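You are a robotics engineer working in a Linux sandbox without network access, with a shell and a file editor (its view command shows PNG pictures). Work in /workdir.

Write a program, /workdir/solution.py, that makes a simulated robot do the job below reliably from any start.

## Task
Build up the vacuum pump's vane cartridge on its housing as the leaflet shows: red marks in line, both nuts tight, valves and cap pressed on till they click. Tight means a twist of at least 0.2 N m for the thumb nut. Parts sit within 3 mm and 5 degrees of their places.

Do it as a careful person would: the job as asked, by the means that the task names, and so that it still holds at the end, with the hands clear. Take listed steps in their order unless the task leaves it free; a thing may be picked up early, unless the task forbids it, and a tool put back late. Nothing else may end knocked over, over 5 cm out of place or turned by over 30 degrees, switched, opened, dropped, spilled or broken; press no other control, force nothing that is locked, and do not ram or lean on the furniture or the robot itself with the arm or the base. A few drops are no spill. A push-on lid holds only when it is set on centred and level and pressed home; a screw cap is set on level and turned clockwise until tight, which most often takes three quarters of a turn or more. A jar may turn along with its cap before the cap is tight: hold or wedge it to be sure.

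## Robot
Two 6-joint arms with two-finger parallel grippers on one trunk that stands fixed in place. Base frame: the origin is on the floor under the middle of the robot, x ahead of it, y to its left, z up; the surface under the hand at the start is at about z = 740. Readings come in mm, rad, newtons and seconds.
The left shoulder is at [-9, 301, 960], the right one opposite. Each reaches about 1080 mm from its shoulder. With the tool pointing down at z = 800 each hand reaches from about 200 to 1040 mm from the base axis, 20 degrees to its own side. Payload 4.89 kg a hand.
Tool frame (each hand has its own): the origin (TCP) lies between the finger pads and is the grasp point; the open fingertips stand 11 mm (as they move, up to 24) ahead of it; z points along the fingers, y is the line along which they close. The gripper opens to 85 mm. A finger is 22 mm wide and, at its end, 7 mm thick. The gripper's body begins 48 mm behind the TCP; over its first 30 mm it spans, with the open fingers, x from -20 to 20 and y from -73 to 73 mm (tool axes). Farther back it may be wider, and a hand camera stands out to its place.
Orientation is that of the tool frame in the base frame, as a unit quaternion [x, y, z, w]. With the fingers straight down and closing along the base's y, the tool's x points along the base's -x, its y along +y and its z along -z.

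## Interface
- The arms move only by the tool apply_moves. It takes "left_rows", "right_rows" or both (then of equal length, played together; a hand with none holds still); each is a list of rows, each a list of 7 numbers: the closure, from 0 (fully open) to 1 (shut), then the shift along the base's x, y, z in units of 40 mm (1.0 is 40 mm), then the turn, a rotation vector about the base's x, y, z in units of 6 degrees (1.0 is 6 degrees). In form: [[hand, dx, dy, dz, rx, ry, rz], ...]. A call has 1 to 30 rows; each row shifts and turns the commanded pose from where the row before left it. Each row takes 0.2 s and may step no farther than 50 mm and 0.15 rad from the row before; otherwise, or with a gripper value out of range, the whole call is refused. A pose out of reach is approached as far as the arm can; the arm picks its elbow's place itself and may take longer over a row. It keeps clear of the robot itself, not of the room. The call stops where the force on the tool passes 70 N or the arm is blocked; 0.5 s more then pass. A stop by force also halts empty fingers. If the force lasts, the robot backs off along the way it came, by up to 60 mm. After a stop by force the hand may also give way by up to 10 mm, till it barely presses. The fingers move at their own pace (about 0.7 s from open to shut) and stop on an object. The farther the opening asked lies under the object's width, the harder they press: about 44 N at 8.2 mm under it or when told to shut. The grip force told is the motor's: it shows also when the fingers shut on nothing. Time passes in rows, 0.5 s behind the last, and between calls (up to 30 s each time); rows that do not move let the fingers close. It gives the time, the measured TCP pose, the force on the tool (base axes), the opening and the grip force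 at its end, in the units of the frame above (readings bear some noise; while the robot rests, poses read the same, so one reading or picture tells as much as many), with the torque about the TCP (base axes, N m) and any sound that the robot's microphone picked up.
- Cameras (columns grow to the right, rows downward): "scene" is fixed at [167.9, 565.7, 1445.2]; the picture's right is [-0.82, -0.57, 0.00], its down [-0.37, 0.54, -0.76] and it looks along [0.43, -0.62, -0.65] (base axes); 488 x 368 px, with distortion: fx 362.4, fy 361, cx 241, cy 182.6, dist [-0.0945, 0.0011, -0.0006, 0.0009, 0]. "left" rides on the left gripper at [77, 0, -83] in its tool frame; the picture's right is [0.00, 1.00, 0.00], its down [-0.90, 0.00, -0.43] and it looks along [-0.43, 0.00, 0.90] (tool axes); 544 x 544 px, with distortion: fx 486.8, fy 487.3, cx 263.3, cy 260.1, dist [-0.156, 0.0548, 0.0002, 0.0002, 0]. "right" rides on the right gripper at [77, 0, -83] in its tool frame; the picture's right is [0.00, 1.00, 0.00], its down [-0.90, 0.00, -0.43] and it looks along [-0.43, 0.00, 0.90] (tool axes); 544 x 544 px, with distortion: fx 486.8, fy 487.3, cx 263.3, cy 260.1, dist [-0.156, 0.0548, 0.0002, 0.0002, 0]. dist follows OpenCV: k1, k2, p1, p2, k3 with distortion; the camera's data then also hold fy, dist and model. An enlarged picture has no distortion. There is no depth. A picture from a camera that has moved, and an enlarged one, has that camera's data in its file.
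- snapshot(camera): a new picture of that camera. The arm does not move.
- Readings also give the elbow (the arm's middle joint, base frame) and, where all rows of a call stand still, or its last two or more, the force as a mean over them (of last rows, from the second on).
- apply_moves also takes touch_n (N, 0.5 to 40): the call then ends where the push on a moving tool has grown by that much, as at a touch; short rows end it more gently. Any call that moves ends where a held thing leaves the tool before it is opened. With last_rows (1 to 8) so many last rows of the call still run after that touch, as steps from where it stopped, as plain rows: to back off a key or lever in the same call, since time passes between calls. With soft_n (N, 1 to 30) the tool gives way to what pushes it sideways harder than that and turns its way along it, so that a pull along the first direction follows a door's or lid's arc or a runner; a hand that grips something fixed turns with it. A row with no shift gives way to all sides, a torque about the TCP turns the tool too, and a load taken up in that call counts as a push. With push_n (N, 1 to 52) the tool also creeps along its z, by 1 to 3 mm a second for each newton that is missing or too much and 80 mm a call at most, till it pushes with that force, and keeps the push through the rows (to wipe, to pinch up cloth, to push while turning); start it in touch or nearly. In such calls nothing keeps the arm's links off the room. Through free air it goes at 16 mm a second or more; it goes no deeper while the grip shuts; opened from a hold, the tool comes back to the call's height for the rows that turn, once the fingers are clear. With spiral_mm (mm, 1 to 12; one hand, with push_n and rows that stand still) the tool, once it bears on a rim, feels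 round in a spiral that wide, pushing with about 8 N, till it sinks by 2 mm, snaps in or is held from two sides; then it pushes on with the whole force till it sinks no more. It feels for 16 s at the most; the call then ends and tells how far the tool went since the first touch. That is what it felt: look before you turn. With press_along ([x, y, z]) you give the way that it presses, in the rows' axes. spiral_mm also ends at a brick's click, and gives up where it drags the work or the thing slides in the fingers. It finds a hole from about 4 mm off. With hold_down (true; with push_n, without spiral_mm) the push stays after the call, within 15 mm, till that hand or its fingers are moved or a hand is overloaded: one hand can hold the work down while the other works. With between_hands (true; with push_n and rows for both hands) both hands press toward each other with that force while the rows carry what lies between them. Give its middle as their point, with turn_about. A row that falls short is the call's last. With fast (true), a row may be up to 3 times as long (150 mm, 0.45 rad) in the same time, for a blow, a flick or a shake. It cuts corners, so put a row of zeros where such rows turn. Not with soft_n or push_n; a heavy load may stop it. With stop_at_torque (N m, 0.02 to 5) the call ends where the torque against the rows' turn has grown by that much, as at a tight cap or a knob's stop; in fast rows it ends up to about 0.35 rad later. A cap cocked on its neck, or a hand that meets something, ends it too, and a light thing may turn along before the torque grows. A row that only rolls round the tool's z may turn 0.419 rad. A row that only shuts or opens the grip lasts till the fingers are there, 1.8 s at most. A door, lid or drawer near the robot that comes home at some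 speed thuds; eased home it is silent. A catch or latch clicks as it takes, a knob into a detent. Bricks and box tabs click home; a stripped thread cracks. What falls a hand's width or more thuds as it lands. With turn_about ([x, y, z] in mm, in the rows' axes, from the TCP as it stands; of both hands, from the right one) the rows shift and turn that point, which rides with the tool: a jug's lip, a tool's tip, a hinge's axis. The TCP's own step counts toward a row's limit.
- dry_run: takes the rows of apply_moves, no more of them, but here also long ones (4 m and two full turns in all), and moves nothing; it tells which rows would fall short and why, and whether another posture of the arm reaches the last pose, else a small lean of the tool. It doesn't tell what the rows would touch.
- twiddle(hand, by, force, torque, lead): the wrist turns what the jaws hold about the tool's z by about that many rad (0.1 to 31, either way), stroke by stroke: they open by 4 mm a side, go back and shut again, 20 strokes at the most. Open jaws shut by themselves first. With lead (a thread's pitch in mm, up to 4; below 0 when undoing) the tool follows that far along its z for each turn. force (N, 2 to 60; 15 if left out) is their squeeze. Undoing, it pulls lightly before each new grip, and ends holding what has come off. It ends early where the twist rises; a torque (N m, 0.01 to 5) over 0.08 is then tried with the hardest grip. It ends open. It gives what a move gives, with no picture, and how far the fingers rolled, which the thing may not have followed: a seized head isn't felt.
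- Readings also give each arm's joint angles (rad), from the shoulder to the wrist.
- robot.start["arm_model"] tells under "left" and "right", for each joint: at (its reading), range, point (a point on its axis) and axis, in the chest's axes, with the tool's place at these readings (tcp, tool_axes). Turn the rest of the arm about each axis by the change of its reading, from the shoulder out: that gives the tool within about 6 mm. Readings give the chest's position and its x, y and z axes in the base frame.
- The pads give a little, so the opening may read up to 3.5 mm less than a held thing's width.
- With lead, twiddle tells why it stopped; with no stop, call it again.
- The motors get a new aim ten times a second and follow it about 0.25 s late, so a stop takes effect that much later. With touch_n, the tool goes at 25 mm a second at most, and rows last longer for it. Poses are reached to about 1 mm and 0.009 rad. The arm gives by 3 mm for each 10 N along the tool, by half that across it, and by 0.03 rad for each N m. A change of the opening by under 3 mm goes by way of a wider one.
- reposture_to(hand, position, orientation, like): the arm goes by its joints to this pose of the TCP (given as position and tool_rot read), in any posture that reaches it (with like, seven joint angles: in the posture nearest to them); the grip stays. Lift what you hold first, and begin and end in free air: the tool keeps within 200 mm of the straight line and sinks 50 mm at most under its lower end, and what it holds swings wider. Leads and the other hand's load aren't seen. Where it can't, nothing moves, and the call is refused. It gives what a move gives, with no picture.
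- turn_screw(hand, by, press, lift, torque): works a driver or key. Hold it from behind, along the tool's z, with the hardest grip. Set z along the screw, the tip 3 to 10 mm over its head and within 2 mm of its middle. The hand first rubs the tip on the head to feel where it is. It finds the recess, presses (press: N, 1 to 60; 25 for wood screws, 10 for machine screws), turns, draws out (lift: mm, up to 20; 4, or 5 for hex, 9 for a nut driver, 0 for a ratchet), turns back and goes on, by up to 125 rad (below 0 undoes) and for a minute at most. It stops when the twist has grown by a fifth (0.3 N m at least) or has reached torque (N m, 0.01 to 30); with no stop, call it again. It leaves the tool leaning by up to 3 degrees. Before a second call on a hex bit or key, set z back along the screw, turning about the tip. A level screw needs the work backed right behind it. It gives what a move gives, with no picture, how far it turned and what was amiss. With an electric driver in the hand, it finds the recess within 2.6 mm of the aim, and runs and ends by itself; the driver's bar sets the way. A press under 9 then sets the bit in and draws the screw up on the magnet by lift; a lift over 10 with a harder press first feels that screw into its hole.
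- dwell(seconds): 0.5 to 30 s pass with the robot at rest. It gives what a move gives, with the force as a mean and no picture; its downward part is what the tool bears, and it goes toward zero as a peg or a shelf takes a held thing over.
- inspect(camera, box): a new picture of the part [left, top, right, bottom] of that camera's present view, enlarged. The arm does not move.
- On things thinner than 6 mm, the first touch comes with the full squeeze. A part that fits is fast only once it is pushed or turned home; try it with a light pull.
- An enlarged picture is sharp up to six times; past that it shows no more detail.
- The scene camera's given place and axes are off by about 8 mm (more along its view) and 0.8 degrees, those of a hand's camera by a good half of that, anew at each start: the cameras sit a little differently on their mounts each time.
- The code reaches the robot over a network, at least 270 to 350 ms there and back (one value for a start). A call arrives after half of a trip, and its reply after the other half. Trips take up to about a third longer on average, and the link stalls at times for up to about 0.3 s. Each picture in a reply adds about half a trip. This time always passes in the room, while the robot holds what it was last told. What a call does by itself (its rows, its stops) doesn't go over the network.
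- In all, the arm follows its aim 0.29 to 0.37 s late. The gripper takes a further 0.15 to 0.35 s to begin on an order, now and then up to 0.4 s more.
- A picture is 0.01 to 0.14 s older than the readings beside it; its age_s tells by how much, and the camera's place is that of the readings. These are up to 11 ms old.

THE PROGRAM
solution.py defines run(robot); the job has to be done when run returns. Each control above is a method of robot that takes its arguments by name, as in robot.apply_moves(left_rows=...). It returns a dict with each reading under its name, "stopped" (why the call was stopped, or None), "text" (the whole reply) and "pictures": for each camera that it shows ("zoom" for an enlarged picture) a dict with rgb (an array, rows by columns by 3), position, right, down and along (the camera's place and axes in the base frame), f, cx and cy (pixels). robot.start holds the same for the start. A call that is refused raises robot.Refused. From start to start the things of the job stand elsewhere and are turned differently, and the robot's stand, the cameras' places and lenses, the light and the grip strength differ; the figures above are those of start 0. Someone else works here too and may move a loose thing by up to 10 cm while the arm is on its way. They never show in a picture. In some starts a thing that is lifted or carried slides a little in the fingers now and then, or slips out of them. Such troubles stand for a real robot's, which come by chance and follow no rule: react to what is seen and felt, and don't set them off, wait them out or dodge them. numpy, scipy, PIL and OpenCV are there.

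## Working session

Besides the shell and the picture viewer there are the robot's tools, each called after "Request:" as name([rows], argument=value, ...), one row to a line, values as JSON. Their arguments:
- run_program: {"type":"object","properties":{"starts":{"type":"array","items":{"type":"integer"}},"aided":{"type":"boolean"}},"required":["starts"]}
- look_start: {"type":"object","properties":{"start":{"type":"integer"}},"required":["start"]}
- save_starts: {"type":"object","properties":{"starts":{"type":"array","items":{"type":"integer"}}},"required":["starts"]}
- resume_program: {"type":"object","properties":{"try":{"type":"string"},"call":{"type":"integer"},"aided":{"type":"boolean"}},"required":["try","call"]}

Start 0 reads:
t: 0.0
left_position: [473.7, 24.4, 1116.0]
left_tool_rot: [0.0, 1.0, 0.0, 0.0]
left_wrist_force: [0.0, -0.4, 0.6]
left_wrist_torque: [0.0, 0.0, 0.02]
left_width: 85.3
left_gripper_force: 0.1
left_joint angles: [0.527, 0.154, 0.0, 1.473, 1.628, 1.571, 0.527]
left_elbow: [117.2, 381.3, 1382.8]
right_position: [536.9, -421.3, 1116.9]
right_tool_rot: [0.0, 1.0, 0.0, 0.0]
right_wrist_force: [0.1, -0.1, 0.4]
right_wrist_torque: [0.03, 0.01, 0.01]
right_width: 85.3
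right_gripper_force: 0.1
right_joint angles: [-0.288, -0.079, 0.0, 1.712, 1.634, 1.571, -0.288]
right_elbow: [29.1, -403.1, 1382.9]
chest position: [-0.0, 0.2, 960.1]
chest axes: [[1.0, 0.0, 0.0], [0.0, 1.0, 0.0], [0.0, 0.0, 1.0]]
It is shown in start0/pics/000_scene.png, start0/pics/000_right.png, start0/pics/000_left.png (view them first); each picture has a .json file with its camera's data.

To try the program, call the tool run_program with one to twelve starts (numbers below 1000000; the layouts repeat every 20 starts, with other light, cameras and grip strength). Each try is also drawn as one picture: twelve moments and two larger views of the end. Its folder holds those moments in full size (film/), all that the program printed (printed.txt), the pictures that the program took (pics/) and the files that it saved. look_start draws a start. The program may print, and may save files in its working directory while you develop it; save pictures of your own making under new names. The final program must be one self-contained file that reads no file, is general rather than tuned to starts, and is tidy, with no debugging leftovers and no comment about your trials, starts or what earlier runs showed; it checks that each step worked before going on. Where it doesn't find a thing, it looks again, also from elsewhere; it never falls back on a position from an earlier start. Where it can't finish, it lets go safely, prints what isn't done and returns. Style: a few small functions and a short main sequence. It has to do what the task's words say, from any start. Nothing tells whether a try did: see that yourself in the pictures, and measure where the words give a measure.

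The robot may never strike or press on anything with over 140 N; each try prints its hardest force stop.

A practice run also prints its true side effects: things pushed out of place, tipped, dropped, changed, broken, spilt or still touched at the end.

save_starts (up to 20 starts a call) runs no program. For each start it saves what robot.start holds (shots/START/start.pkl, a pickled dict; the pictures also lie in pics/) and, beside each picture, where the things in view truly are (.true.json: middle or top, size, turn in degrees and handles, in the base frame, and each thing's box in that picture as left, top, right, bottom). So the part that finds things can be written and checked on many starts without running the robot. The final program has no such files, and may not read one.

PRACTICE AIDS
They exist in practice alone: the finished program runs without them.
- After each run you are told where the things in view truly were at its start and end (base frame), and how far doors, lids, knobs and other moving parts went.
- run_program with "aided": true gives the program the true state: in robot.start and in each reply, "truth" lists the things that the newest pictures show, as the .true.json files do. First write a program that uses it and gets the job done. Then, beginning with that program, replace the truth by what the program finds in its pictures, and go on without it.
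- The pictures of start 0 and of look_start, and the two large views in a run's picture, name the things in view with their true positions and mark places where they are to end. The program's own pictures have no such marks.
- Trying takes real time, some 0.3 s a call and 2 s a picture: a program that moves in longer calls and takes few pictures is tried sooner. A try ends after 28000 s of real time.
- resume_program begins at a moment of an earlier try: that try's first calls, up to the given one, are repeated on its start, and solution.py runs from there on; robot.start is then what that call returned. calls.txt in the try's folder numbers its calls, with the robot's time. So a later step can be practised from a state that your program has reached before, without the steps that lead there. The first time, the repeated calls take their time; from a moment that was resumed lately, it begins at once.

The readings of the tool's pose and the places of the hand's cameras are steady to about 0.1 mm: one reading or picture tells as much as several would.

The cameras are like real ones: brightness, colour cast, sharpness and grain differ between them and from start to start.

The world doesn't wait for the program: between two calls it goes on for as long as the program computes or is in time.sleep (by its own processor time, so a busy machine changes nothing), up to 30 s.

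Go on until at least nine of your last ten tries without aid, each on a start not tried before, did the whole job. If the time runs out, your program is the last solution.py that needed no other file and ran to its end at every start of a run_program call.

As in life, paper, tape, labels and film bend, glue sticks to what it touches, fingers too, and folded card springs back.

```bash
cd /workdir; ls -laR . | head -50; cat start0/pics/*.json; nproc; free -g
```

```text
.:
total 16
drwxr-xr-x  4 agent agent 4096 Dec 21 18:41 .
drwxr-xr-x 22 root  root  4096 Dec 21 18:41 ..
drwxr-xr-x  2 agent agent 4096 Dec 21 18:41 pics
drwxr-xr-x  3 agent agent 4096 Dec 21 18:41 start0

./pics:
total 8
drwxr-xr-x 2 agent agent 4096 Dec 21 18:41 .
drwxr-xr-x 4 agent agent 4096 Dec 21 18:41 ..

./start0:
total 12
drwxr-xr-x 3 agent agent 4096 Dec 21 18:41 .
drwxr-xr-x 4 agent agent 4096 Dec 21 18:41 ..
drwxr-xr-x 2 agent agent 4096 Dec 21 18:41 pics

./start0/pics:
total 924
drwxr-xr-x 2 agent agent   4096 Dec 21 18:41 .
drwxr-xr-x 3 agent agent   4096 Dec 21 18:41 ..
-rw-r--r-- 1 agent agent    271 Jan  1  1970 000_left.json
-rw-r--r-- 1 agent agent 350562 Jan  1  1970 000_left.png
-rw-r--r-- 1 agent agent    273 Jan  1  1970 000_right.json
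-rw-r--r-- 1 agent agent 328953 Jan  1  1970 000_right.png
-rw-r--r-- 1 agent agent    274 Jan  1  1970 000_scene.json
-rw-r--r-- 1 agent agent 240292 Jan  1  1970 000_scene.png
{"position": [397.9, 24.2, 1199.3], "right": [-0.0005, 1.0, -0.0005], "down": [0.9026, 0.0006, 0.4305], "along": [0.4305, -0.0003, -0.9026], "f": 486.8, "cx": 263.3, "cy": 260.1, "fy": 487.3, "dist": [-0.156, 0.0548, 0.0002, 0.0002, 0], "model": "radial", "age_s": 0.037}{"position": [460.3, -420.0, 1199.6], "right": [-0.0002, 1.0, -0.0005], "down": [0.9027, 0.0004, 0.4304], "along": [0.4304, -0.0003, -0.9027], "f": 486.8, "cx": 263.3, "cy": 260.1, "fy": 487.3, "dist": [-0.156, 0.0548, 0.0002, 0.0002, 0], "model": "radial", "age_s": 0.017}{"position": [167.9, 565.7, 1445.2], "right": [-0.8234, -0.5674, 0.0], "down": [-0.3695, 0.5361, -0.759], "along": [0.4307, -0.625, -0.6511], "f": 362.4, "cx": 241.0, "cy": 182.6, "fy": 361.0, "dist": [-0.0945, 0.0011, -0.0006, 0.0009, 0], "model": "radial", "age_s": 0.103}2
               total        used        free      shared  buff/cache   available
Mem:               3           0           3           0           0           3
Swap:              0           0           0
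```

View /workdir/start0/pics/000_scene.png

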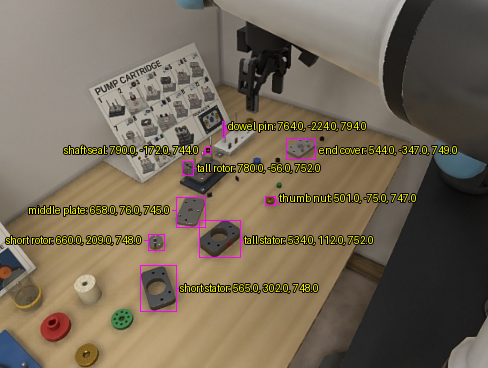

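View /workdir/start0/pics/000_right.png

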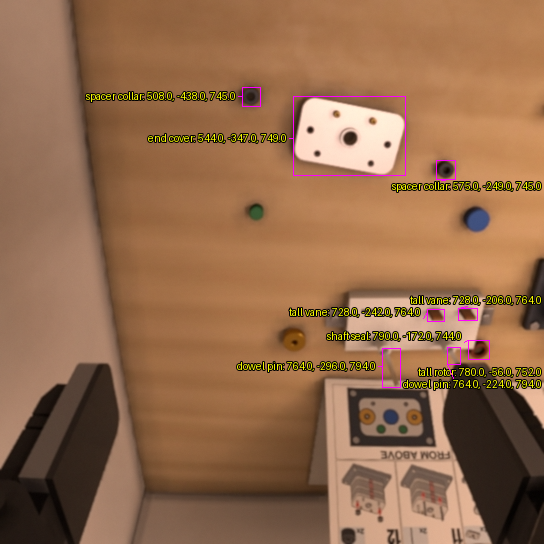

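View /workdir/start0/pics/000_left.png

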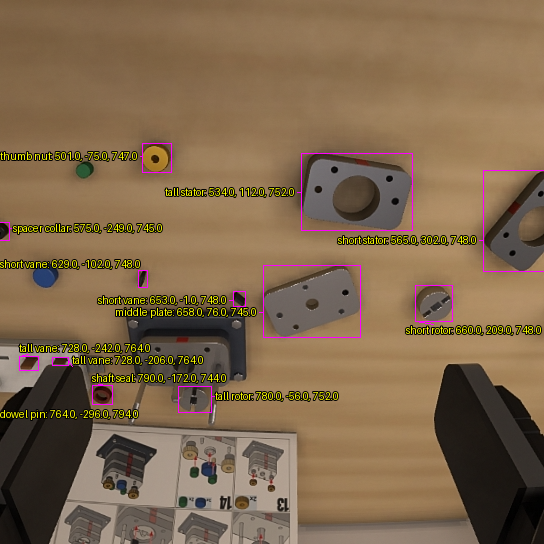

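Request:
save_starts(starts=[0,1,2,3,4,5,6,7,8,9,10,11,12,13,14,15,16,17,18,19])

```text
shots/0: start.pkl, pics/000_scene.true.json, pics/000_right.true.json, pics/000_left.true.json
shots/1: start.pkl, pics/000_scene.true.json, pics/000_right.true.json, pics/000_left.true.json
shots/2: start.pkl, pics/000_scene.true.json, pics/000_right.true.json, pics/000_left.true.json
shots/3: start.pkl, pics/000_scene.true.json, pics/000_right.true.json, pics/000_left.true.json
shots/4: start.pkl, pics/000_scene.true.json, pics/000_right.true.json, pics/000_left.true.json
shots/5: start.pkl, pics/000_scene.true.json, pics/000_right.true.json, pics/000_left.true.json
shots/6: start.pkl, pics/000_scene.true.json, pics/000_right.true.json, pics/000_left.true.json
shots/7: start.pkl, pics/000_scene.true.json, pics/000_right.true.json, pics/000_left.true.json
shots/8: start.pkl, pics/000_scene.true.json, pics/000_right.true.json, pics/000_left.true.json
shots/9: start.pkl, pics/000_scene.true.json, pics/000_right.true.json, pics/000_left.true.json
shots/10: start.pkl, pics/000_scene.true.json, pics/000_right.true.json, pics/000_left.true.json
shots/11: start.pkl, pics/000_scene.true.json, pics/000_right.true.json, pics/000_left.true.json
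shots/12: start.pkl, pics/000_scene.true.json, pics/000_right.true.json, pics/000_left.true.json
shots/13: start.pkl, pics/000_scene.true.json, pics/000_right.true.json, pics/000_left.true.json
shots/14: start.pkl, pics/000_scene.true.json, pics/000_right.true.json, pics/000_left.true.json
shots/15: start.pkl, pics/000_scene.true.json, pics/000_right.true.json, pics/000_left.true.json
shots/16: start.pkl, pics/000_scene.true.json, pics/000_right.true.json, pics/000_left.true.json
shots/17: start.pkl, pics/000_scene.true.json, pics/000_right.true.json, pics/000_left.true.json
shots/18: start.pkl, pics/000_scene.true.json, pics/000_right.true.json, pics/000_left.true.json
shots/19: start.pkl, pics/000_scene.true.json, pics/000_right.true.json, pics/000_left.true.json
```

```bash
cd /workdir; ls shots shots/0 shots/0/pics; cat shots/0/pics/*true.json; python3 -c "
import pickle
d=pickle.load(open('shots/0/start.pkl','rb'))
for k,v in d.items():
    if k!='pictures': print(k,v)
    else:
        for c,p in v.items(): print(c,{a:b for a,b in p.items() if a!='rgb'})
"; python3 -V; pip list 2>/dev/null
```

```text
shots:
0
1
10
11
12
13
14
15
16
17
18
19
2
3
4
5
6
7
8
9

shots/0:
pics
start.pkl

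shots/0/pics:
000_left.json
000_left.png
000_left.true.json
000_right.json
000_right.png
000_right.true.json
000_scene.json
000_scene.png
000_scene.true.json
{"time_s": 0.0, "things": [{"name": "shaft seal", "centre": [790.0, -172.0, 744.0], "size": [22.0, 22.0, 8.0], "yaw": 15.0, "tilt": 0, "foot_top_z": [740.0, 748.0], "box": [92, 385, 112, 404]}, {"name": "tall rotor", "centre": [780.0, -56.0, 752.0], "size": [35.0, 35.0, 24.0], "yaw": -8.0, "tilt": 0, "foot_top_z": [740.0, 764.0], "box": [178, 386, 211, 412]}, {"name": "tall stator", "centre": [534.0, 112.0, 752.0], "size": [96.0, 58.0, 24.0], "yaw": -99.0, "tilt": 0, "foot_top_z": [740.0, 764.0], "box": [301, 153, 412, 230]}, {"name": "tall vane", "centre": [728.0, -206.0, 764.0], "size": [13.0, 4.0, 24.0], "yaw": -90.0, "tilt": 0, "foot_top_z": [752.0, 775.0], "box": [52, 357, 68, 365]}, {"name": "tall vane", "centre": [728.0, -242.0, 764.0], "size": [13.0, 4.0, 24.0], "yaw": -90.0, "tilt": 0, "foot_top_z": [752.0, 775.0], "box": [19, 356, 38, 370]}, {"name": "short rotor", "centre": [660.0, 209.0, 748.0], "size": [35.0, 35.0, 16.0], "yaw": -47.0, "tilt": 0, "foot_top_z": [740.0, 756.0], "box": [415, 285, 452, 321]}, {"name": "short stator", "centre": [565.0, 302.0, 748.0], "size": [96.0, 58.0, 16.0], "yaw": -32.0, "tilt": 0, "foot_top_z": [740.0, 756.0], "box": [483, 170, 559, 271]}, {"name": "short vane", "centre": [629.0, -102.0, 748.0], "size": [13.0, 4.0, 16.0], "yaw": -17.0, "tilt": 0, "foot_top_z": [740.0, 755.0], "box": [138, 270, 147, 287]}, {"name": "short vane", "centre": [653.0, -1.0, 748.0], "size": [13.0, 4.0, 16.0], "yaw": 47.0, "tilt": 0, "foot_top_z": [740.0, 755.0], "box": [233, 291, 245, 306]}, {"name": "middle plate", "centre": [658.0, 76.0, 745.0], "size": [96.0, 58.0, 10.0], "yaw": 112.0, "tilt":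 0, "foot_top_z": [740.0, 750.0], "box": [263, 265, 360, 337]}, {"name": "end cover", "centre": [544.0, -347.0, 749.0], "size": [96.0, 58.0, 19.0], "yaw": 80.0, "tilt": 0, "foot_top_z": [740.0, 759.0]}, {"name": "dowel pin", "centre": [764.0, -224.0, 794.0], "size": [5.0, 5.0, 84.0], "yaw": -90.0, "tilt": 0, "foot_top_z": [752.0, 837.0]}, {"name": "spacer collar", "centre": [575.0, -249.0, 745.0], "size": [16.0, 16.0, 10.0], "yaw": -172.0, "tilt": 0, "foot_top_z": [740.0, 750.0], "box": [-10, 222, 9, 240]}, {"name": "dowel pin", "centre": [764.0, -296.0, 794.0], "size": [5.0, 5.0, 84.0], "yaw": -90.0, "tilt": 0, "foot_top_z": [752.0, 837.0], "box": [-30, 391, -9, 421]}, {"name": "spacer collar", "centre": [508.0, -438.0, 745.0], "size": [16.0, 16.0, 10.0], "yaw": 32.0, "tilt": 0, "foot_top_z": [740.0, 750.0]}, {"name": "thumb nut", "centre": [501.0, -75.0, 747.0], "size": [25.0, 25.0, 15.0], "yaw": -77.0, "tilt": 0, "foot_top_z": [740.0, 755.0], "box": [142, 143, 171, 172]}]}{"time_s": 0.0, "things": [{"name": "shaft seal", "centre": [790.0, -172.0, 744.0], "size": [22.0, 22.0, 8.0], "yaw": 15.0, "tilt": 0, "foot_top_z": [740.0, 748.0], "box": [468, 340, 489, 359]}, {"name": "tall rotor", "centre": [780.0, -56.0, 752.0], "size": [35.0, 35.0, 24.0], "yaw": -8.0, "tilt": 0, "foot_top_z": [740.0, 764.0], "box": [553, 332, 558, 350]}, {"name": "tall stator", "centre": [534.0, 112.0, 752.0], "size": [96.0, 58.0, 24.0], "yaw": -99.0, "tilt": 0, "foot_top_z": [740.0, 764.0]}, {"name": "tall vane", "centre": [728.0, -206.0, 764.0], "size": [13.0, 4.0, 24.0], "yaw": -90.0, "tilt": 0, "foot_top_z": [752.0, 775.0], "box": [458, 308, 477, 320]}, {"name": "tall vane", "centre": [728.0, -242.0, 764.0], "size": [13.0, 4.0, 24.0], "yaw": -90.0, "tilt": 0, "foot_top_z": [752.0, 775.0], "box":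 [427, 309, 444, 321]}, {"name": "short rotor", "centre": [660.0, 209.0, 748.0], "size": [35.0, 35.0, 16.0], "yaw": -47.0, "tilt": 0, "foot_top_z": [740.0, 756.0]}, {"name": "short stator", "centre": [565.0, 302.0, 748.0], "size": [96.0, 58.0, 16.0], "yaw": -32.0, "tilt": 0, "foot_top_z": [740.0, 756.0]}, {"name": "short vane", "centre": [629.0, -102.0, 748.0], "size": [13.0, 4.0, 16.0], "yaw": -17.0, "tilt": 0, "foot_top_z": [740.0, 755.0]}, {"name": "short vane", "centre": [653.0, -1.0, 748.0], "size": [13.0, 4.0, 16.0], "yaw": 47.0, "tilt": 0, "foot_top_z": [740.0, 755.0]}, {"name": "middle plate", "centre": [658.0, 76.0, 745.0], "size": [96.0, 58.0, 10.0], "yaw": 112.0, "tilt": 0, "foot_top_z": [740.0, 750.0]}, {"name": "end cover", "centre": [544.0, -347.0, 749.0], "size": [96.0, 58.0, 19.0], "yaw": 80.0, "tilt": 0, "foot_top_z": [740.0, 759.0], "box": [293, 96, 405, 175]}, {"name": "dowel pin", "centre": [764.0, -224.0, 794.0], "size": [5.0, 5.0, 84.0], "yaw": -90.0, "tilt": 0, "foot_top_z": [752.0, 837.0], "box": [447, 347, 460, 364]}, {"name": "spacer collar", "centre": [575.0, -249.0, 745.0], "size": [16.0, 16.0, 10.0], "yaw": -172.0, "tilt": 0, "foot_top_z": [740.0, 750.0], "box": [436, 160, 455, 179]}, {"name": "dowel pin", "centre": [764.0, -296.0, 794.0], "size": [5.0, 5.0, 84.0], "yaw": -90.0, "tilt": 0, "foot_top_z": [752.0, 837.0], "box": [382, 348, 400, 387]}, {"name": "spacer collar", "centre": [508.0, -438.0, 745.0], "size": [16.0, 16.0, 10.0], "yaw": 32.0, "tilt": 0, "foot_top_z": [740.0, 750.0], "box": [242, 87, 260, 106]}, {"name": "thumb nut", "centre": [501.0, -75.0, 747.0], "size": [25.0, 25.0, 15.0], "yaw": -77.0, "tilt": 0, "foot_top_z": [740.0, 755.0]}]}{"time_s": 0.0, "things": [{"name": "shaft seal", "centre": [790.0, -172.0, 744.0], "size":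 [22.0, 22.0, 8.0], "yaw": 15.0, "tilt": 0, "foot_top_z": [740.0, 748.0], "box": [205, 147, 210, 153]}, {"name": "tall rotor", "centre": [780.0, -56.0, 752.0], "size": [35.0, 35.0, 24.0], "yaw": -8.0, "tilt": 0, "foot_top_z": [740.0, 764.0], "box": [182, 161, 193, 175]}, {"name": "tall stator", "centre": [534.0, 112.0, 752.0], "size": [96.0, 58.0, 24.0], "yaw": -99.0, "tilt": 0, "foot_top_z": [740.0, 764.0], "box": [199, 220, 240, 257]}, {"name": "tall vane", "centre": [728.0, -206.0, 764.0], "size": [13.0, 4.0, 24.0], "yaw": -90.0, "tilt": 0, "foot_top_z": [752.0, 775.0]}, {"name": "tall vane", "centre": [728.0, -242.0, 764.0], "size": [13.0, 4.0, 24.0], "yaw": -90.0, "tilt": 0, "foot_top_z": [752.0, 775.0]}, {"name": "short rotor", "centre": [660.0, 209.0, 748.0], "size": [35.0, 35.0, 16.0], "yaw": -47.0, "tilt": 0, "foot_top_z": [740.0, 756.0], "box": [148, 234, 164, 250]}, {"name": "short stator", "centre": [565.0, 302.0, 748.0], "size": [96.0, 58.0, 16.0], "yaw": -32.0, "tilt": 0, "foot_top_z": [740.0, 756.0], "box": [140, 265, 176, 311]}, {"name": "short vane", "centre": [629.0, -102.0, 748.0], "size": [13.0, 4.0, 16.0], "yaw": -17.0, "tilt": 0, "foot_top_z": [740.0, 755.0]}, {"name": "short vane", "centre": [653.0, -1.0, 748.0], "size": [13.0, 4.0, 16.0], "yaw": 47.0, "tilt": 0, "foot_top_z": [740.0, 755.0]}, {"name": "middle plate", "centre": [658.0, 76.0, 745.0], "size": [96.0, 58.0, 10.0], "yaw": 112.0, "tilt": 0, "foot_top_z": [740.0, 750.0], "box": [176, 197, 205, 227]}, {"name": "end cover", "centre": [544.0, -347.0, 749.0], "size": [96.0, 58.0, 19.0], "yaw": 80.0, "tilt": 0, "foot_top_z": [740.0, 759.0], "box": [286, 138, 315, 159]}, {"name": "dowel pin", "centre": [764.0, -224.0, 794.0], "size": [5.0, 5.0, 84.0], "yaw": -90.0, "tilt": 0, "foot_top_z": [752.0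, 837.0], "box": [222, 121, 224, 137]}, {"name": "spacer collar", "centre": [575.0, -249.0, 745.0], "size": [16.0, 16.0, 10.0], "yaw": -172.0, "tilt": 0, "foot_top_z": [740.0, 750.0]}, {"name": "dowel pin", "centre": [764.0, -296.0, 794.0], "size": [5.0, 5.0, 84.0], "yaw": -90.0, "tilt": 0, "foot_top_z": [752.0, 837.0]}, {"name": "spacer collar", "centre": [508.0, -438.0, 745.0], "size": [16.0, 16.0, 10.0], "yaw": 32.0, "tilt": 0, "foot_top_z": [740.0, 750.0]}, {"name": "thumb nut", "centre": [501.0, -75.0, 747.0], "size": [25.0, 25.0, 15.0], "yaw": -77.0, "tilt": 0, "foot_top_z": [740.0, 755.0], "box": [265, 196, 275, 205]}]}stopped None
text t: 0.0
left_position: [473.7, 24.4, 1116.0]
left_tool_rot: [0.0, 1.0, 0.0, 0.0]
left_wrist_force: [0.0, -0.4, 0.6]
left_wrist_torque: [0.0, 0.0, 0.02]
left_width: 85.3
left_gripper_force: 0.1
left_joint angles: [0.527, 0.154, 0.0, 1.473, 1.628, 1.571, 0.527]
left_elbow: [117.2, 381.3, 1382.8]
right_position: [536.9, -421.3, 1116.9]
right_tool_rot: [0.0, 1.0, 0.0, 0.0]
right_wrist_force: [0.1, -0.1, 0.4]
right_wrist_torque: [0.03, 0.01, 0.01]
right_width: 85.3
right_gripper_force: 0.1
right_joint angles: [-0.288, -0.079, 0.0, 1.712, 1.634, 1.571, -0.288]
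right_elbow: [29.1, -403.1, 1382.9]
chest position: [-0.0, 0.2, 960.1]
chest axes: [[1.0, 0.0, 0.0], [0.0, 1.0, 0.0], [0.0, 0.0, 1.0]]
t 0.0
left_position [473.7, 24.4, 1116.0]
left_tool_rot [0.0, 1.0, 0.0, 0.0]
left_wrist_force [0.0, -0.4, 0.6]
left_wrist_torque [0.0, 0.0, 0.02]
left_width 85.3
left_gripper_force 0.1
left_joint angles [0.527, 0.154, 0.0, 1.473, 1.628, 1.571, 0.527]
left_elbow [117.2, 381.3, 1382.8]
right_position [536.9, -421.3, 1116.9]
right_tool_rot [0.0, 1.0, 0.0, 0.0]
right_wrist_force [0.1, -0.1, 0.4]
right_wrist_torque [0.03, 0.01, 0.01]
right_width 85.3
right_gripper_force 0.1
right_joint angles [-0.288, -0.079, 0.0, 1.712, 1.634, 1.571, -0.288]
right_elbow [29.1, -403.1, 1382.9]
chest position [-0.0, 0.2, 960.1]
chest axes [[1.0, 0.0, 0.0], [0.0, 1.0, 0.0], [0.0, 0.0, 1.0]]
scene {'position': array([ 167.9,  565.7, 1445.2]), 'right': array([-0.8234, -0.5674,  0.    ]), 'down': array([-0.3695,  0.5361, -0.759 ]), 'along': array([ 0.4307, -0.625 , -0.6511]), 'f': 362.4, 'cx': 241.0, 'cy': 182.6, 'fy': 361.0, 'dist': array([-0.0945,  0.0011, -0.0006,  0.0009,  0.    ]), 'model': 'radial', 'age_s': 0.103}
right {'position': array([ 460.3, -420. , 1199.6]), 'right': array([-2.e-04,  1.e+00, -5.e-04]), 'down': array([9.027e-01, 4.000e-04, 4.304e-01]), 'along': array([ 4.304e-01, -3.000e-04, -9.027e-01]), 'f': 486.8, 'cx': 263.3, 'cy': 260.1, 'fy': 487.3, 'dist': array([-0.156 ,  0.0548,  0.0002,  0.0002,  0.    ]), 'model': 'radial', 'age_s': 0.017}
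left {'position': array([ 397.9,   24.2, 1199.3]), 'right': array([-5.e-04,  1.e+00, -5.e-04]), 'down': array([9.026e-01, 6.000e-04, 4.305e-01]), 'along': array([ 4.305e-01, -3.000e-04, -9.026e-01]), 'f': 486.8, 'cx': 263.3, 'cy': 260.1, 'fy': 487.3, 'dist': array([-0.156 ,  0.0548,  0.0002,  0.0002,  0.    ]), 'model': 'radial', 'age_s': 0.037}
arm_model {'left': {'at': [0.52691, 0.15376, 0.0, 1.47358, 1.62787, 1.57062, 0.52691], 'range': [[-2.96706, 2.96706], [-1.65806, 1.95477], [0.0, 0.0], [0.03491, 2.86234], [-1.15192, 4.76475], [-2.96706, 2.96706], [-3.05433, 3.05433]], 'point': [[60.0, 420.0, 0.0], [-9.4, 300.7, 0.0], [-9.4, 300.7, 0.0], [112.8, 381.2, 420.0], [451.1, 184.4, 397.8], [387.2, 74.6, 397.8], [473.7, 24.3, 297.8]], 'axis': [[0.0, 0.0, -1.0], [0.5028, 0.8644, 0.0], [0.0, 0.0, 0.0], [0.5028, 0.8644, 0.0], [-0.5028, -0.8644, 0.0], [0.8644, -0.5028, 0.0004], [-0.0002, 0.0003, 1.0]], 'slides': [False, False, False, False, False, False, False], 'tcp': [473.7, 24.3, 155.8], 'tool_axes': [[-1.0, -0.0001, -0.0002], [-0.0001, 1.0, -0.0003], [0.0002, -0.0003, -1.0]]}, 'right': {'at': [-0.28728, -0.07871, 0.0, 1.71252, 1.6338, 1.5708, -0.28746], 'range': [[-2.96706, 2.96706], [-1.65806, 1.95477], [0.0, 0.0], [0.03491, 2.86234], [-1.15192, 4.76475], [-2.96706, 2.96706], [-3.05433, 3.05433]], 'point': [[60.0, -420.0, 0.0], [99.1, -287.7, 0.0], [99.1, -287.7, 0.0], [30.0, -403.8, 423.7], [405.1, -514.7, 399.0], [441.1, -392.9, 399.0], [537.0, -421.2, 299.0]], 'axis': [[0.0, 0.0, 1.0], [0.2834, 0.959, 0.0], [0.0, 0.0, 0.0], [0.2834, 0.959, 0.0], [-0.2834, -0.959, 0.0], [-0.959, 0.2834, 0.0], [0.0, 0.0, -1.0]], 'slides': [False, False, False, False, False, False, False], 'tcp': [537.0, -421.2, 156.9], 'tool_axes': [[-1.0, 0.0, 0.0], [0.0, 1.0, 0.0], [0.0, 0.0, -1.0]]}}
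Python 3.13.15
```

```bash
cd /workdir; python3 -c "
import numpy, scipy, cv2, PIL; print(numpy.__version__, scipy.__version__, cv2.__version__, PIL.__version__)
from PIL import Image
W=Image.new('RGB',(488*4,368*3))
for i in range(12):
    W.paste(Image.open(f'shots/{i}/pics/000_scene.png'),((i%4)*488,(i//4)*368))
W.save('/tmp/a.png')
W=Image.new('RGB',(544*4,544*3))
for i in range(6):
    W.paste(Image.open(f'shots/{i+1}/pics/000_right.png'),((i%2)*1088,(i//2)*544))
    W.paste(Image.open(f'shots/{i+1}/pics/000_left.png'),((i%2)*1088+544,(i//2)*544))
W.save('/tmp/b.png')
"; python3 -c "import matplotlib; print(matplotlib.__version__)"; python3 -c "import torch"; python3 -c "import sklearn"; which gcc g++ cc
```

```text
2.3.5 1.16.1 4.12.0 12.3.0Traceback (most recent call last):
  File "<string>", line 1, in <module>
    import matplotlib; print(matplotlib.__version__)
    ^^^^^^^^^^^^^^^^^
ModuleNotFoundError: No module named 'matplotlib'
Traceback (most recent call last):
  File "<string>", line 1, in <module>
    import torch
ModuleNotFoundError: No module named 'torch'
Traceback (most recent call last):
  File "<string>", line 1, in <module>
    import sklearn
ModuleNotFoundError: No module named 'sklearn'
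which: no gcc in (/usr/local/sbin:/usr/local/bin:/usr/sbin:/usr/bin:/sbin:/bin)
which: no g++ in (/usr/local/sbin:/usr/local/bin:/usr/sbin:/usr/bin:/sbin:/bin)
which: no cc in (/usr/local/sbin:/usr/local/bin:/usr/sbin:/usr/bin:/sbin:/bin)
```

View /tmp/a.png

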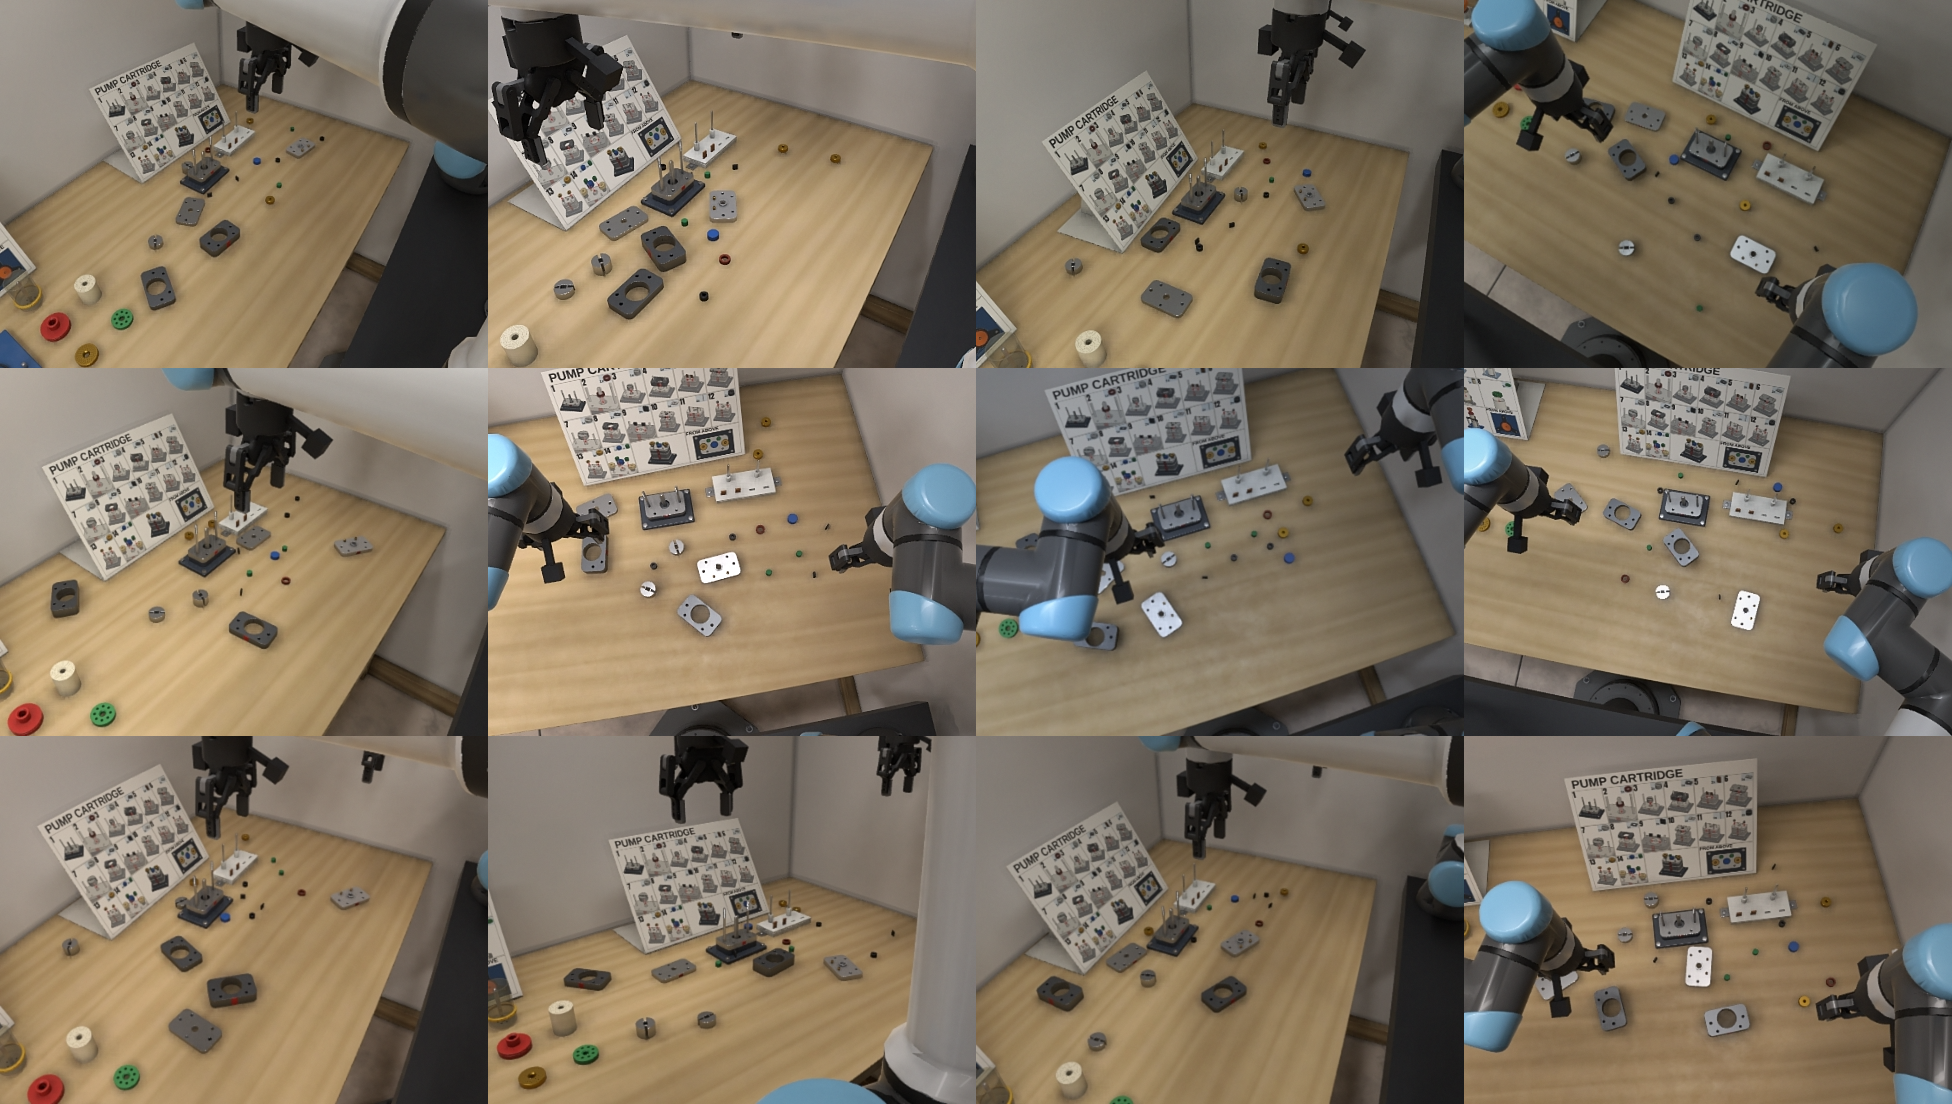

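View /tmp/b.png

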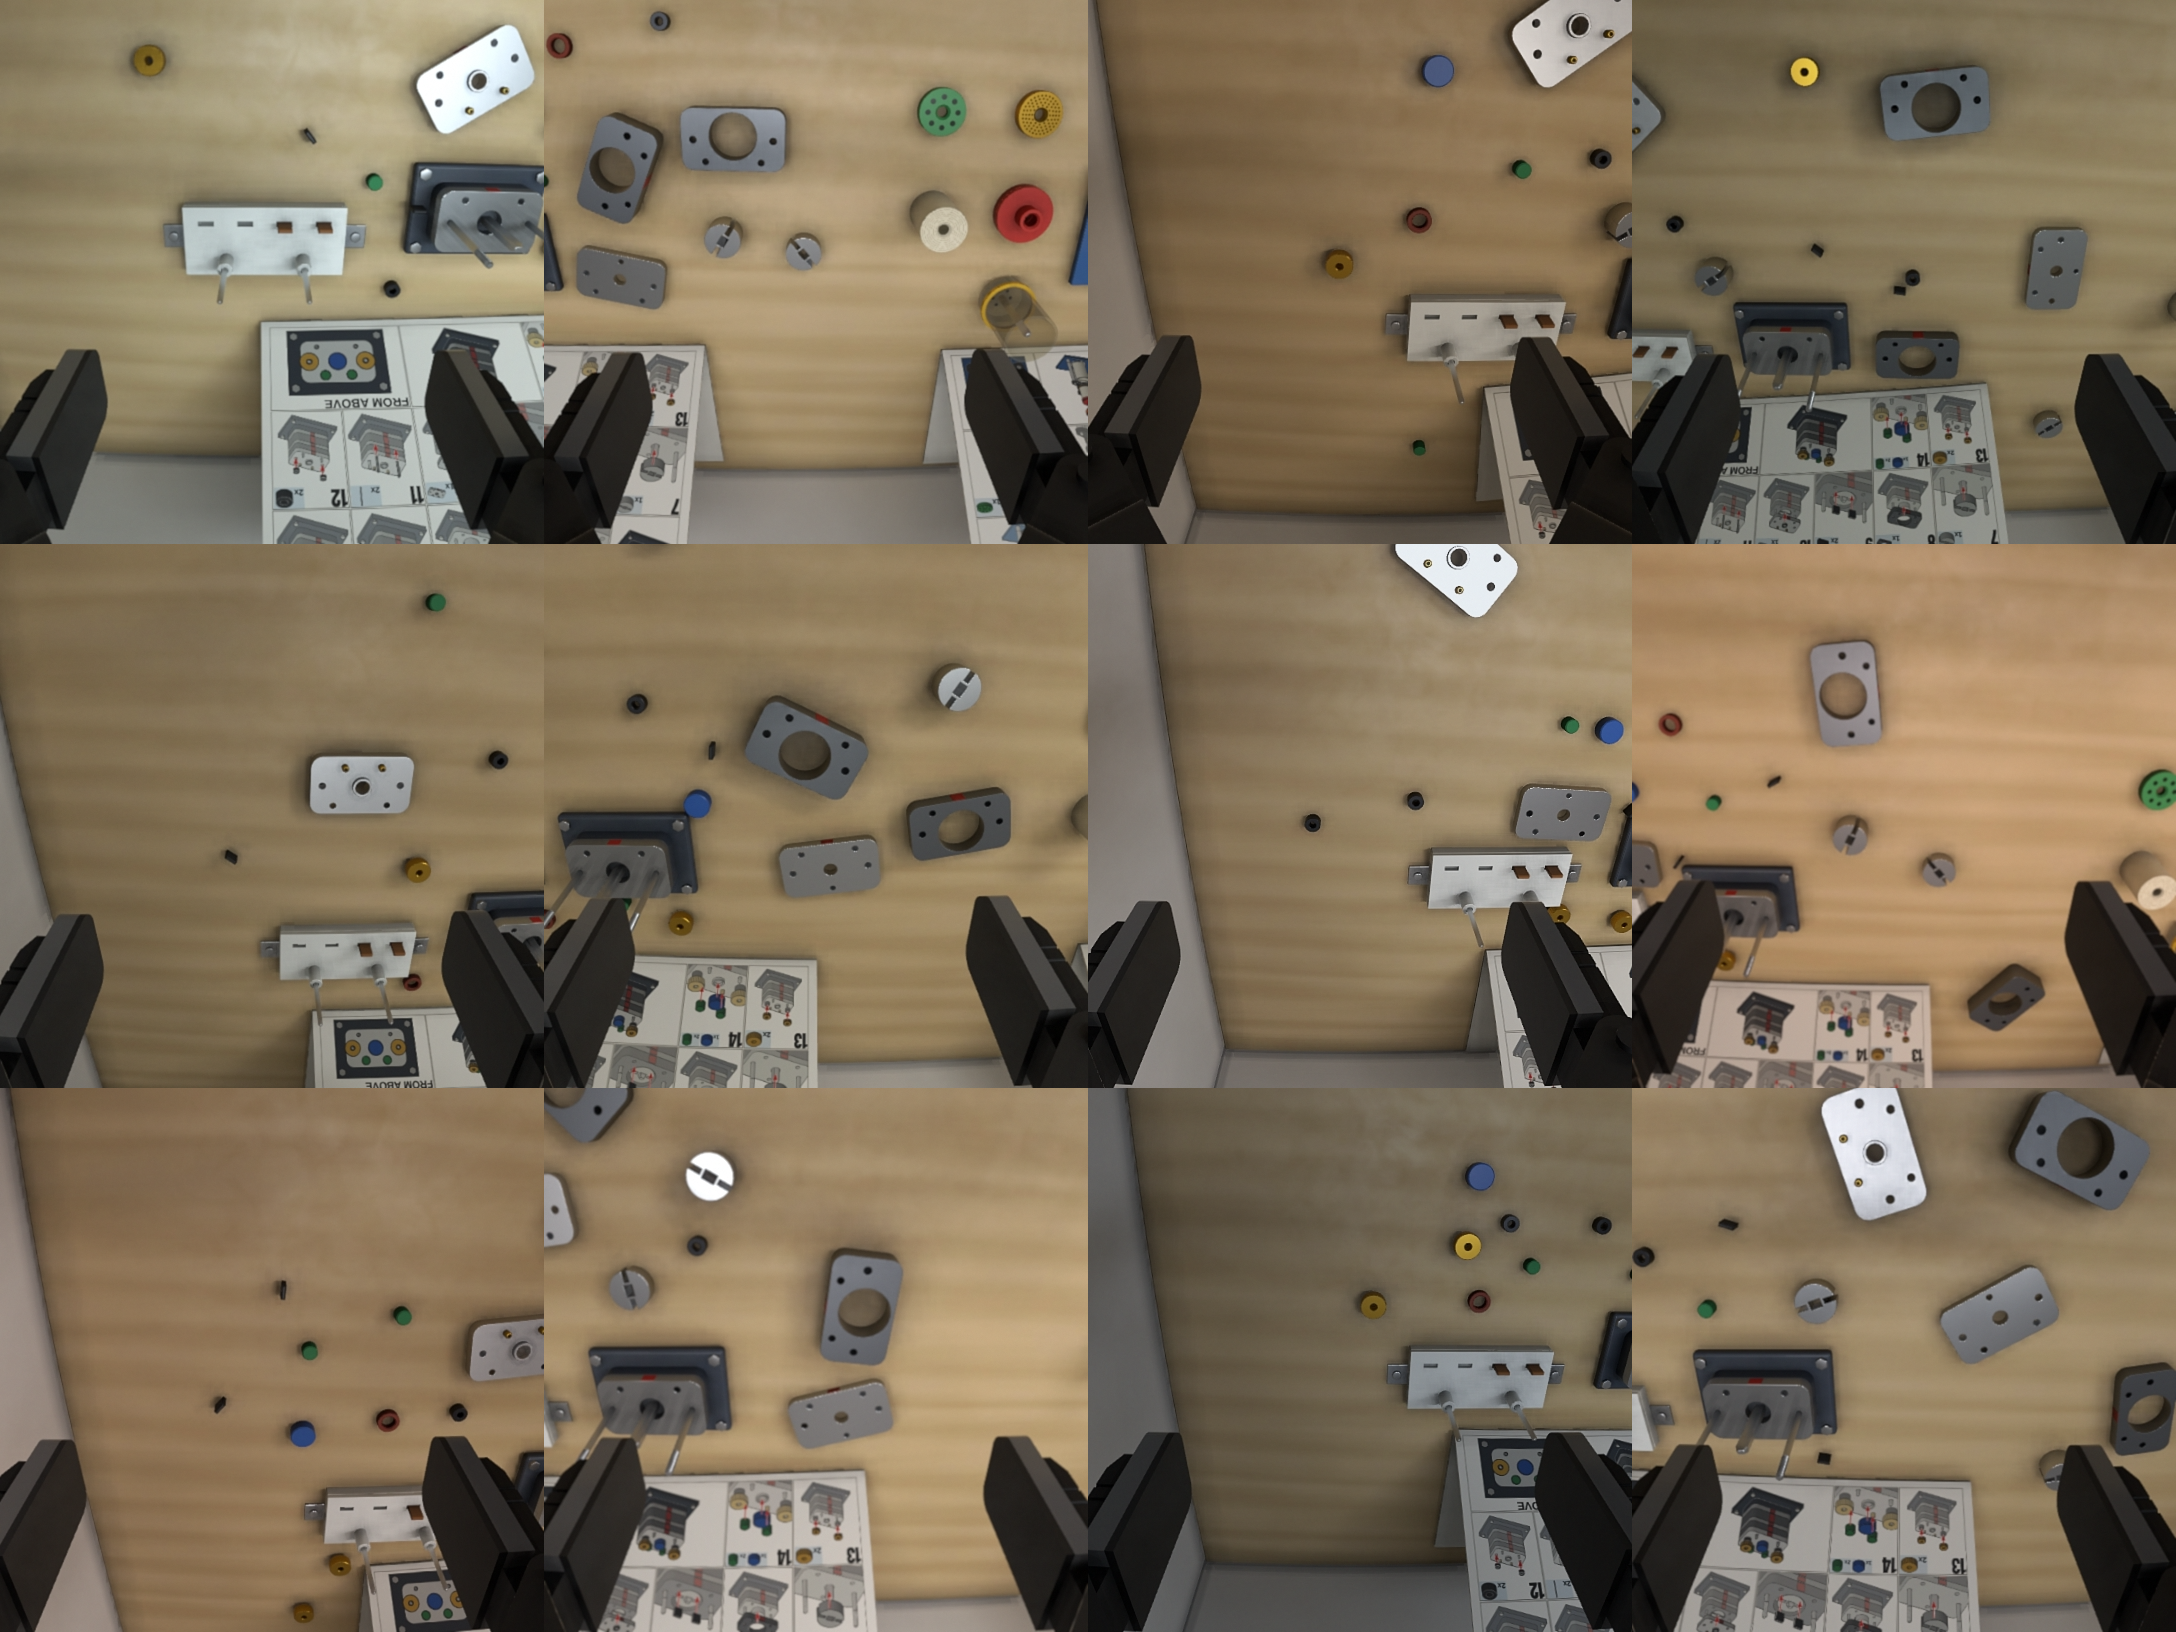

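```bash
cd /workdir; python3 -c "
import json,glob,collections,pickle
import numpy as np
R=collections.defaultdict(list)
for i in range(20):
    seen=set()
    for f in glob.glob(f'shots/{i}/pics/*true.json'):
        for t in json.load(open(f))['things']:
            k=(t['name'],tuple(t['centre']))
            if k in seen: continue
            seen.add(k); R[t['name']].append(t['centre']+t['size']+[t['tilt']])
    d=pickle.load(open(f'shots/{i}/start.pkl','rb'))
    print(i,len(seen),d['left_position'],d['right_position'],d['pictures']['scene']['position'],d['pictures']['left']['f'],d['pictures']['left']['rgb'].shape,[k for k in seen if k[0]=='dowel pin'])
for k,v in R.items():
    v=np.array(v); print(k,len(v),v.min(0),v.max(0))
"
cat > solution.py <<'EOF'
import numpy as np, cv2, pickle
from scipy.spatial.transform import Rotation as Rot

def run(robot):
    st=dict(robot.start)
    def pose(h): return np.array(st[h+'_position']),Rot.from_quat(st[h+'_tool_rot'])
    def go(h,p,R,g=0):
        p0,R0=pose(h)
        d=np.array(p)-p0; w=(R*R0.inv()).as_rotvec()
        n=int(max(1,np.ceil(np.linalg.norm(d)/40),np.ceil(np.linalg.norm(w)/0.14)))
        row=[g,*(d/n/40),*(np.degrees(w/n)/6)]
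        r=robot.apply_moves(**{h+'_rows':[row]*n})
        st.update(r); print(r['text'][:600], list(r['pictures']))
        return r
    D=Rot.from_quat([0,1,0,0])
    go('left',[480,350,1100],D)
    go('right',[600,-90,1060],Rot.from_euler('y',-25,degrees=True)*D)
    r=robot.snapshot(camera='right')
    print(r['text'], {k:v for k,v in r['pictures']['right'].items() if k!='rgb'})
    for y in (0,1,2):
        for x in (0,1,2):
            r=robot.inspect(camera='right',box=[60+x*140,20+y*130,60+x*140+150,20+y*130+150])
    print(r['text'], {k:(v if k!='rgb' else v.shape) for k,v in r['pictures']['zoom'].items()})
EOF
```

```text
0 16 [473.7, 24.4, 1116.0] [536.9, -421.3, 1116.9] [ 167.9  565.7 1445.2] 486.8 (544, 544, 3) [('dowel pin', (764.0, -296.0, 794.0)), ('dowel pin', (764.0, -224.0, 794.0))]
1 16 [593.1, 273.6, 1110.7] [646.3, -261.5, 1084.3] [ 182.8  587.2 1408.5] 486.8 (544, 544, 3) [('dowel pin', (764.0, -296.0, 794.0)), ('dowel pin', (764.0, -224.0, 794.0))]
2 16 [469.8, 64.6, 1127.3] [562.0, -387.4, 1056.9] [ 307.8  620.2 1390.2] 486.8 (544, 544, 3) [('dowel pin', (764.0, -296.0, 794.0)), ('dowel pin', (764.0, -224.0, 794.0))]
3 16 [548.8, 113.7, 1068.8] [439.8, -347.4, 1090.0] [ 374.7 -228.5 1746.6] 486.8 (544, 544, 3) [('dowel pin', (764.0, -296.0, 794.0)), ('dowel pin', (764.0, -224.0, 794.0))]
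4 16 [547.5, 119.9, 1116.2] [632.4, -423.0, 1096.3] [ 255.5  583.8 1432. ] 486.8 (544, 544, 3) [('dowel pin', (864.0, -224.0, 794.0)), ('dowel pin', (864.0, -296.0, 794.0))]
5 16 [554.1, 83.8, 1060.6] [435.1, -404.7, 1056.4] [ 281.2 -135.4 1792.8] 486.8 (544, 544, 3) [('dowel pin', (764.0, -296.0, 794.0)), ('dowel pin', (764.0, -224.0, 794.0))]
6 16 [557.2, 60.4, 1057.3] [572.7, -393.6, 1118.5] [ 313.9  -30.9 1783.2] 486.8 (544, 544, 3) [('dowel pin', (764.0, -296.0, 794.0)), ('dowel pin', (764.0, -224.0, 794.0))]
7 16 [557.0, 62.4, 1080.4] [511.5, -528.0, 1074.2] [ 377.8 -277.5 1856.4] 486.8 (544, 544, 3) [('dowel pin', (764.0, -396.0, 794.0))]
8 16 [554.7, 79.9, 1094.1] [430.6, -358.8, 1060.2] [ 224.4  609.8 1410.9] 486.8 (544, 544, 3) [('dowel pin', (764.0, -296.0, 794.0)), ('dowel pin', (764.0, -224.0, 794.0))]
9 16 [537.9, 158.2, 1138.2] [519.3, -383.7, 1131.5] [ -66.5  591.2 1269.7] 486.8 (544, 544, 3) [('dowel pin', (764.0, -224.0, 794.0)), ('dowel pin', (764.0, -296.0, 794.0))]
10 16 [558.1, 51.6, 1095.7] [441.6, -345.2, 1142.7] [ 286.   665.4 1414.9] 486.8 (544, 544, 3) [('dowel pin', (764.0, -296.0, 794.0)), ('dowel pin', (764.0, -224.0, 794.0))]
11 16 [555.7, 72.7, 1034.4] [421.1, -370.2, 1106.5] [ 332.8 -120.4 1814.2] 486.8 (544, 544, 3) [('dowel pin', (764.0, -346.0, 794.0)), ('dowel pin', (764.0, -274.0, 794.0))]
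12 16 [469.2, 69.7, 1125.3] [490.5, -369.4, 1120.2] [ 459.  -252.7 1799.8] 486.8 (544, 544, 3) [('dowel pin', (864.0, -224.0, 794.0)), ('dowel pin', (864.0, -296.0, 794.0))]
13 16 [558.6, 46.6, 1037.0] [421.3, -369.6, 1041.6] [ 305.4 -275.5 1819.2] 486.8 (544, 544, 3) [('dowel pin', (764.0, -296.0, 794.0)), ('dowel pin', (764.0, -224.0, 794.0))]
14 16 [560.5, -14.4, 1062.7] [419.8, -440.1, 1126.5] [ 451.2  534.1 1465.2] 486.8 (544, 544, 3) [('dowel pin', (764.0, -396.0, 794.0)), ('dowel pin', (764.0, -324.0, 794.0))]
15 16 [550.8, 104.3, 1056.9] [424.1, -366.4, 1105.9] [ 483.9 -112.1 1829.9] 486.8 (544, 544, 3) [('dowel pin', (864.0, -224.0, 794.0)), ('dowel pin', (864.0, -296.0, 794.0))]
16 16 [473.2, 32.6, 1129.6] [452.4, -330.9, 1034.0] [ 430.   651.1 1402. ] 486.8 (544, 544, 3) [('dowel pin', (864.0, -224.0, 794.0)), ('dowel pin', (864.0, -296.0, 794.0))]
17 16 [546.5, 124.8, 1068.7] [414.1, -377.4, 1112.2] [ 364.6  -35.9 1833.8] 486.8 (544, 544, 3) [('dowel pin', (764.0, -296.0, 794.0)), ('dowel pin', (764.0, -224.0, 794.0))]
18 16 [555.7, 71.9, 1083.3] [479.0, -519.6, 1076.9] [ 383.9  656.1 1422.7] 486.8 (544, 544, 3) [('dowel pin', (764.0, -346.0, 794.0)), ('dowel pin', (764.0, -274.0, 794.0))]
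19 16 [560.5, 12.1, 1055.1] [382.3, -409.7, 1123.8] [  12.7  564.  1392.5] 486.8 (544, 544, 3) [('dowel pin', (764.0, -274.0, 794.0)), ('dowel pin', (764.0, -346.0, 794.0))]
shaft seal 20 [ 494. -449.  744.   22.   22.    8.    0.] [835. 161. 744.  22.  22.   8.   0.]
tall rotor 20 [ 475. -147.  752.   35.   35.   24.    0.] [903. 284. 752.  35.  35.  24.   0.]
tall stator 20 [ 450. -192.  752.   96.   58.   24.    0.] [972. 305. 752.  96.  58.  24.   0.]
tall vane 38 [ 728. -342.  764.   13.    4.   24.    0.] [ 828. -206.  764.   13.    4.   24.    0.]
short rotor 20 [418. -72. 748.  35.  35.  16.   0.] [855. 300. 748.  35.  35.  16.   0.]
short stator 20 [ 440. -101.  748.   96.   58.   16.    0.] [813. 308. 748.  96.  58.  16.   0.]
short vane 38 [ 489. -466.  748.   13.    4.   16.    0.] [943.  64. 760.  13.   4.  16.   0.]
middle plate 20 [ 529. -201.  745.   96.   58.   10.    0.] [924. 277. 745.  96.  58.  10.   0.]
end cover 20 [ 384. -368.  749.   96.   58.   19.    0.] [646.  47. 749.  96.  58.  19.   0.]
dowel pin 39 [ 764. -396.  794.    5.    5.   84.    0.] [ 864. -224.  794.    5.    5.   84.    0.]
spacer collar 40 [ 445. -458.  745.   16.   16.   10.    0.] [958. 147. 745.  16.  16.  10.   0.]
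thumb nut 22 [ 375. -585.  747.   25.   25.   15.    0.] [917.  44. 747.  25.  25.  15.   0.]
exhaust valve 3 [ 684. -269.  746.   14.   14.   12.    0.] [ 807. -132.  746.   14.   14.   12.    0.]
```

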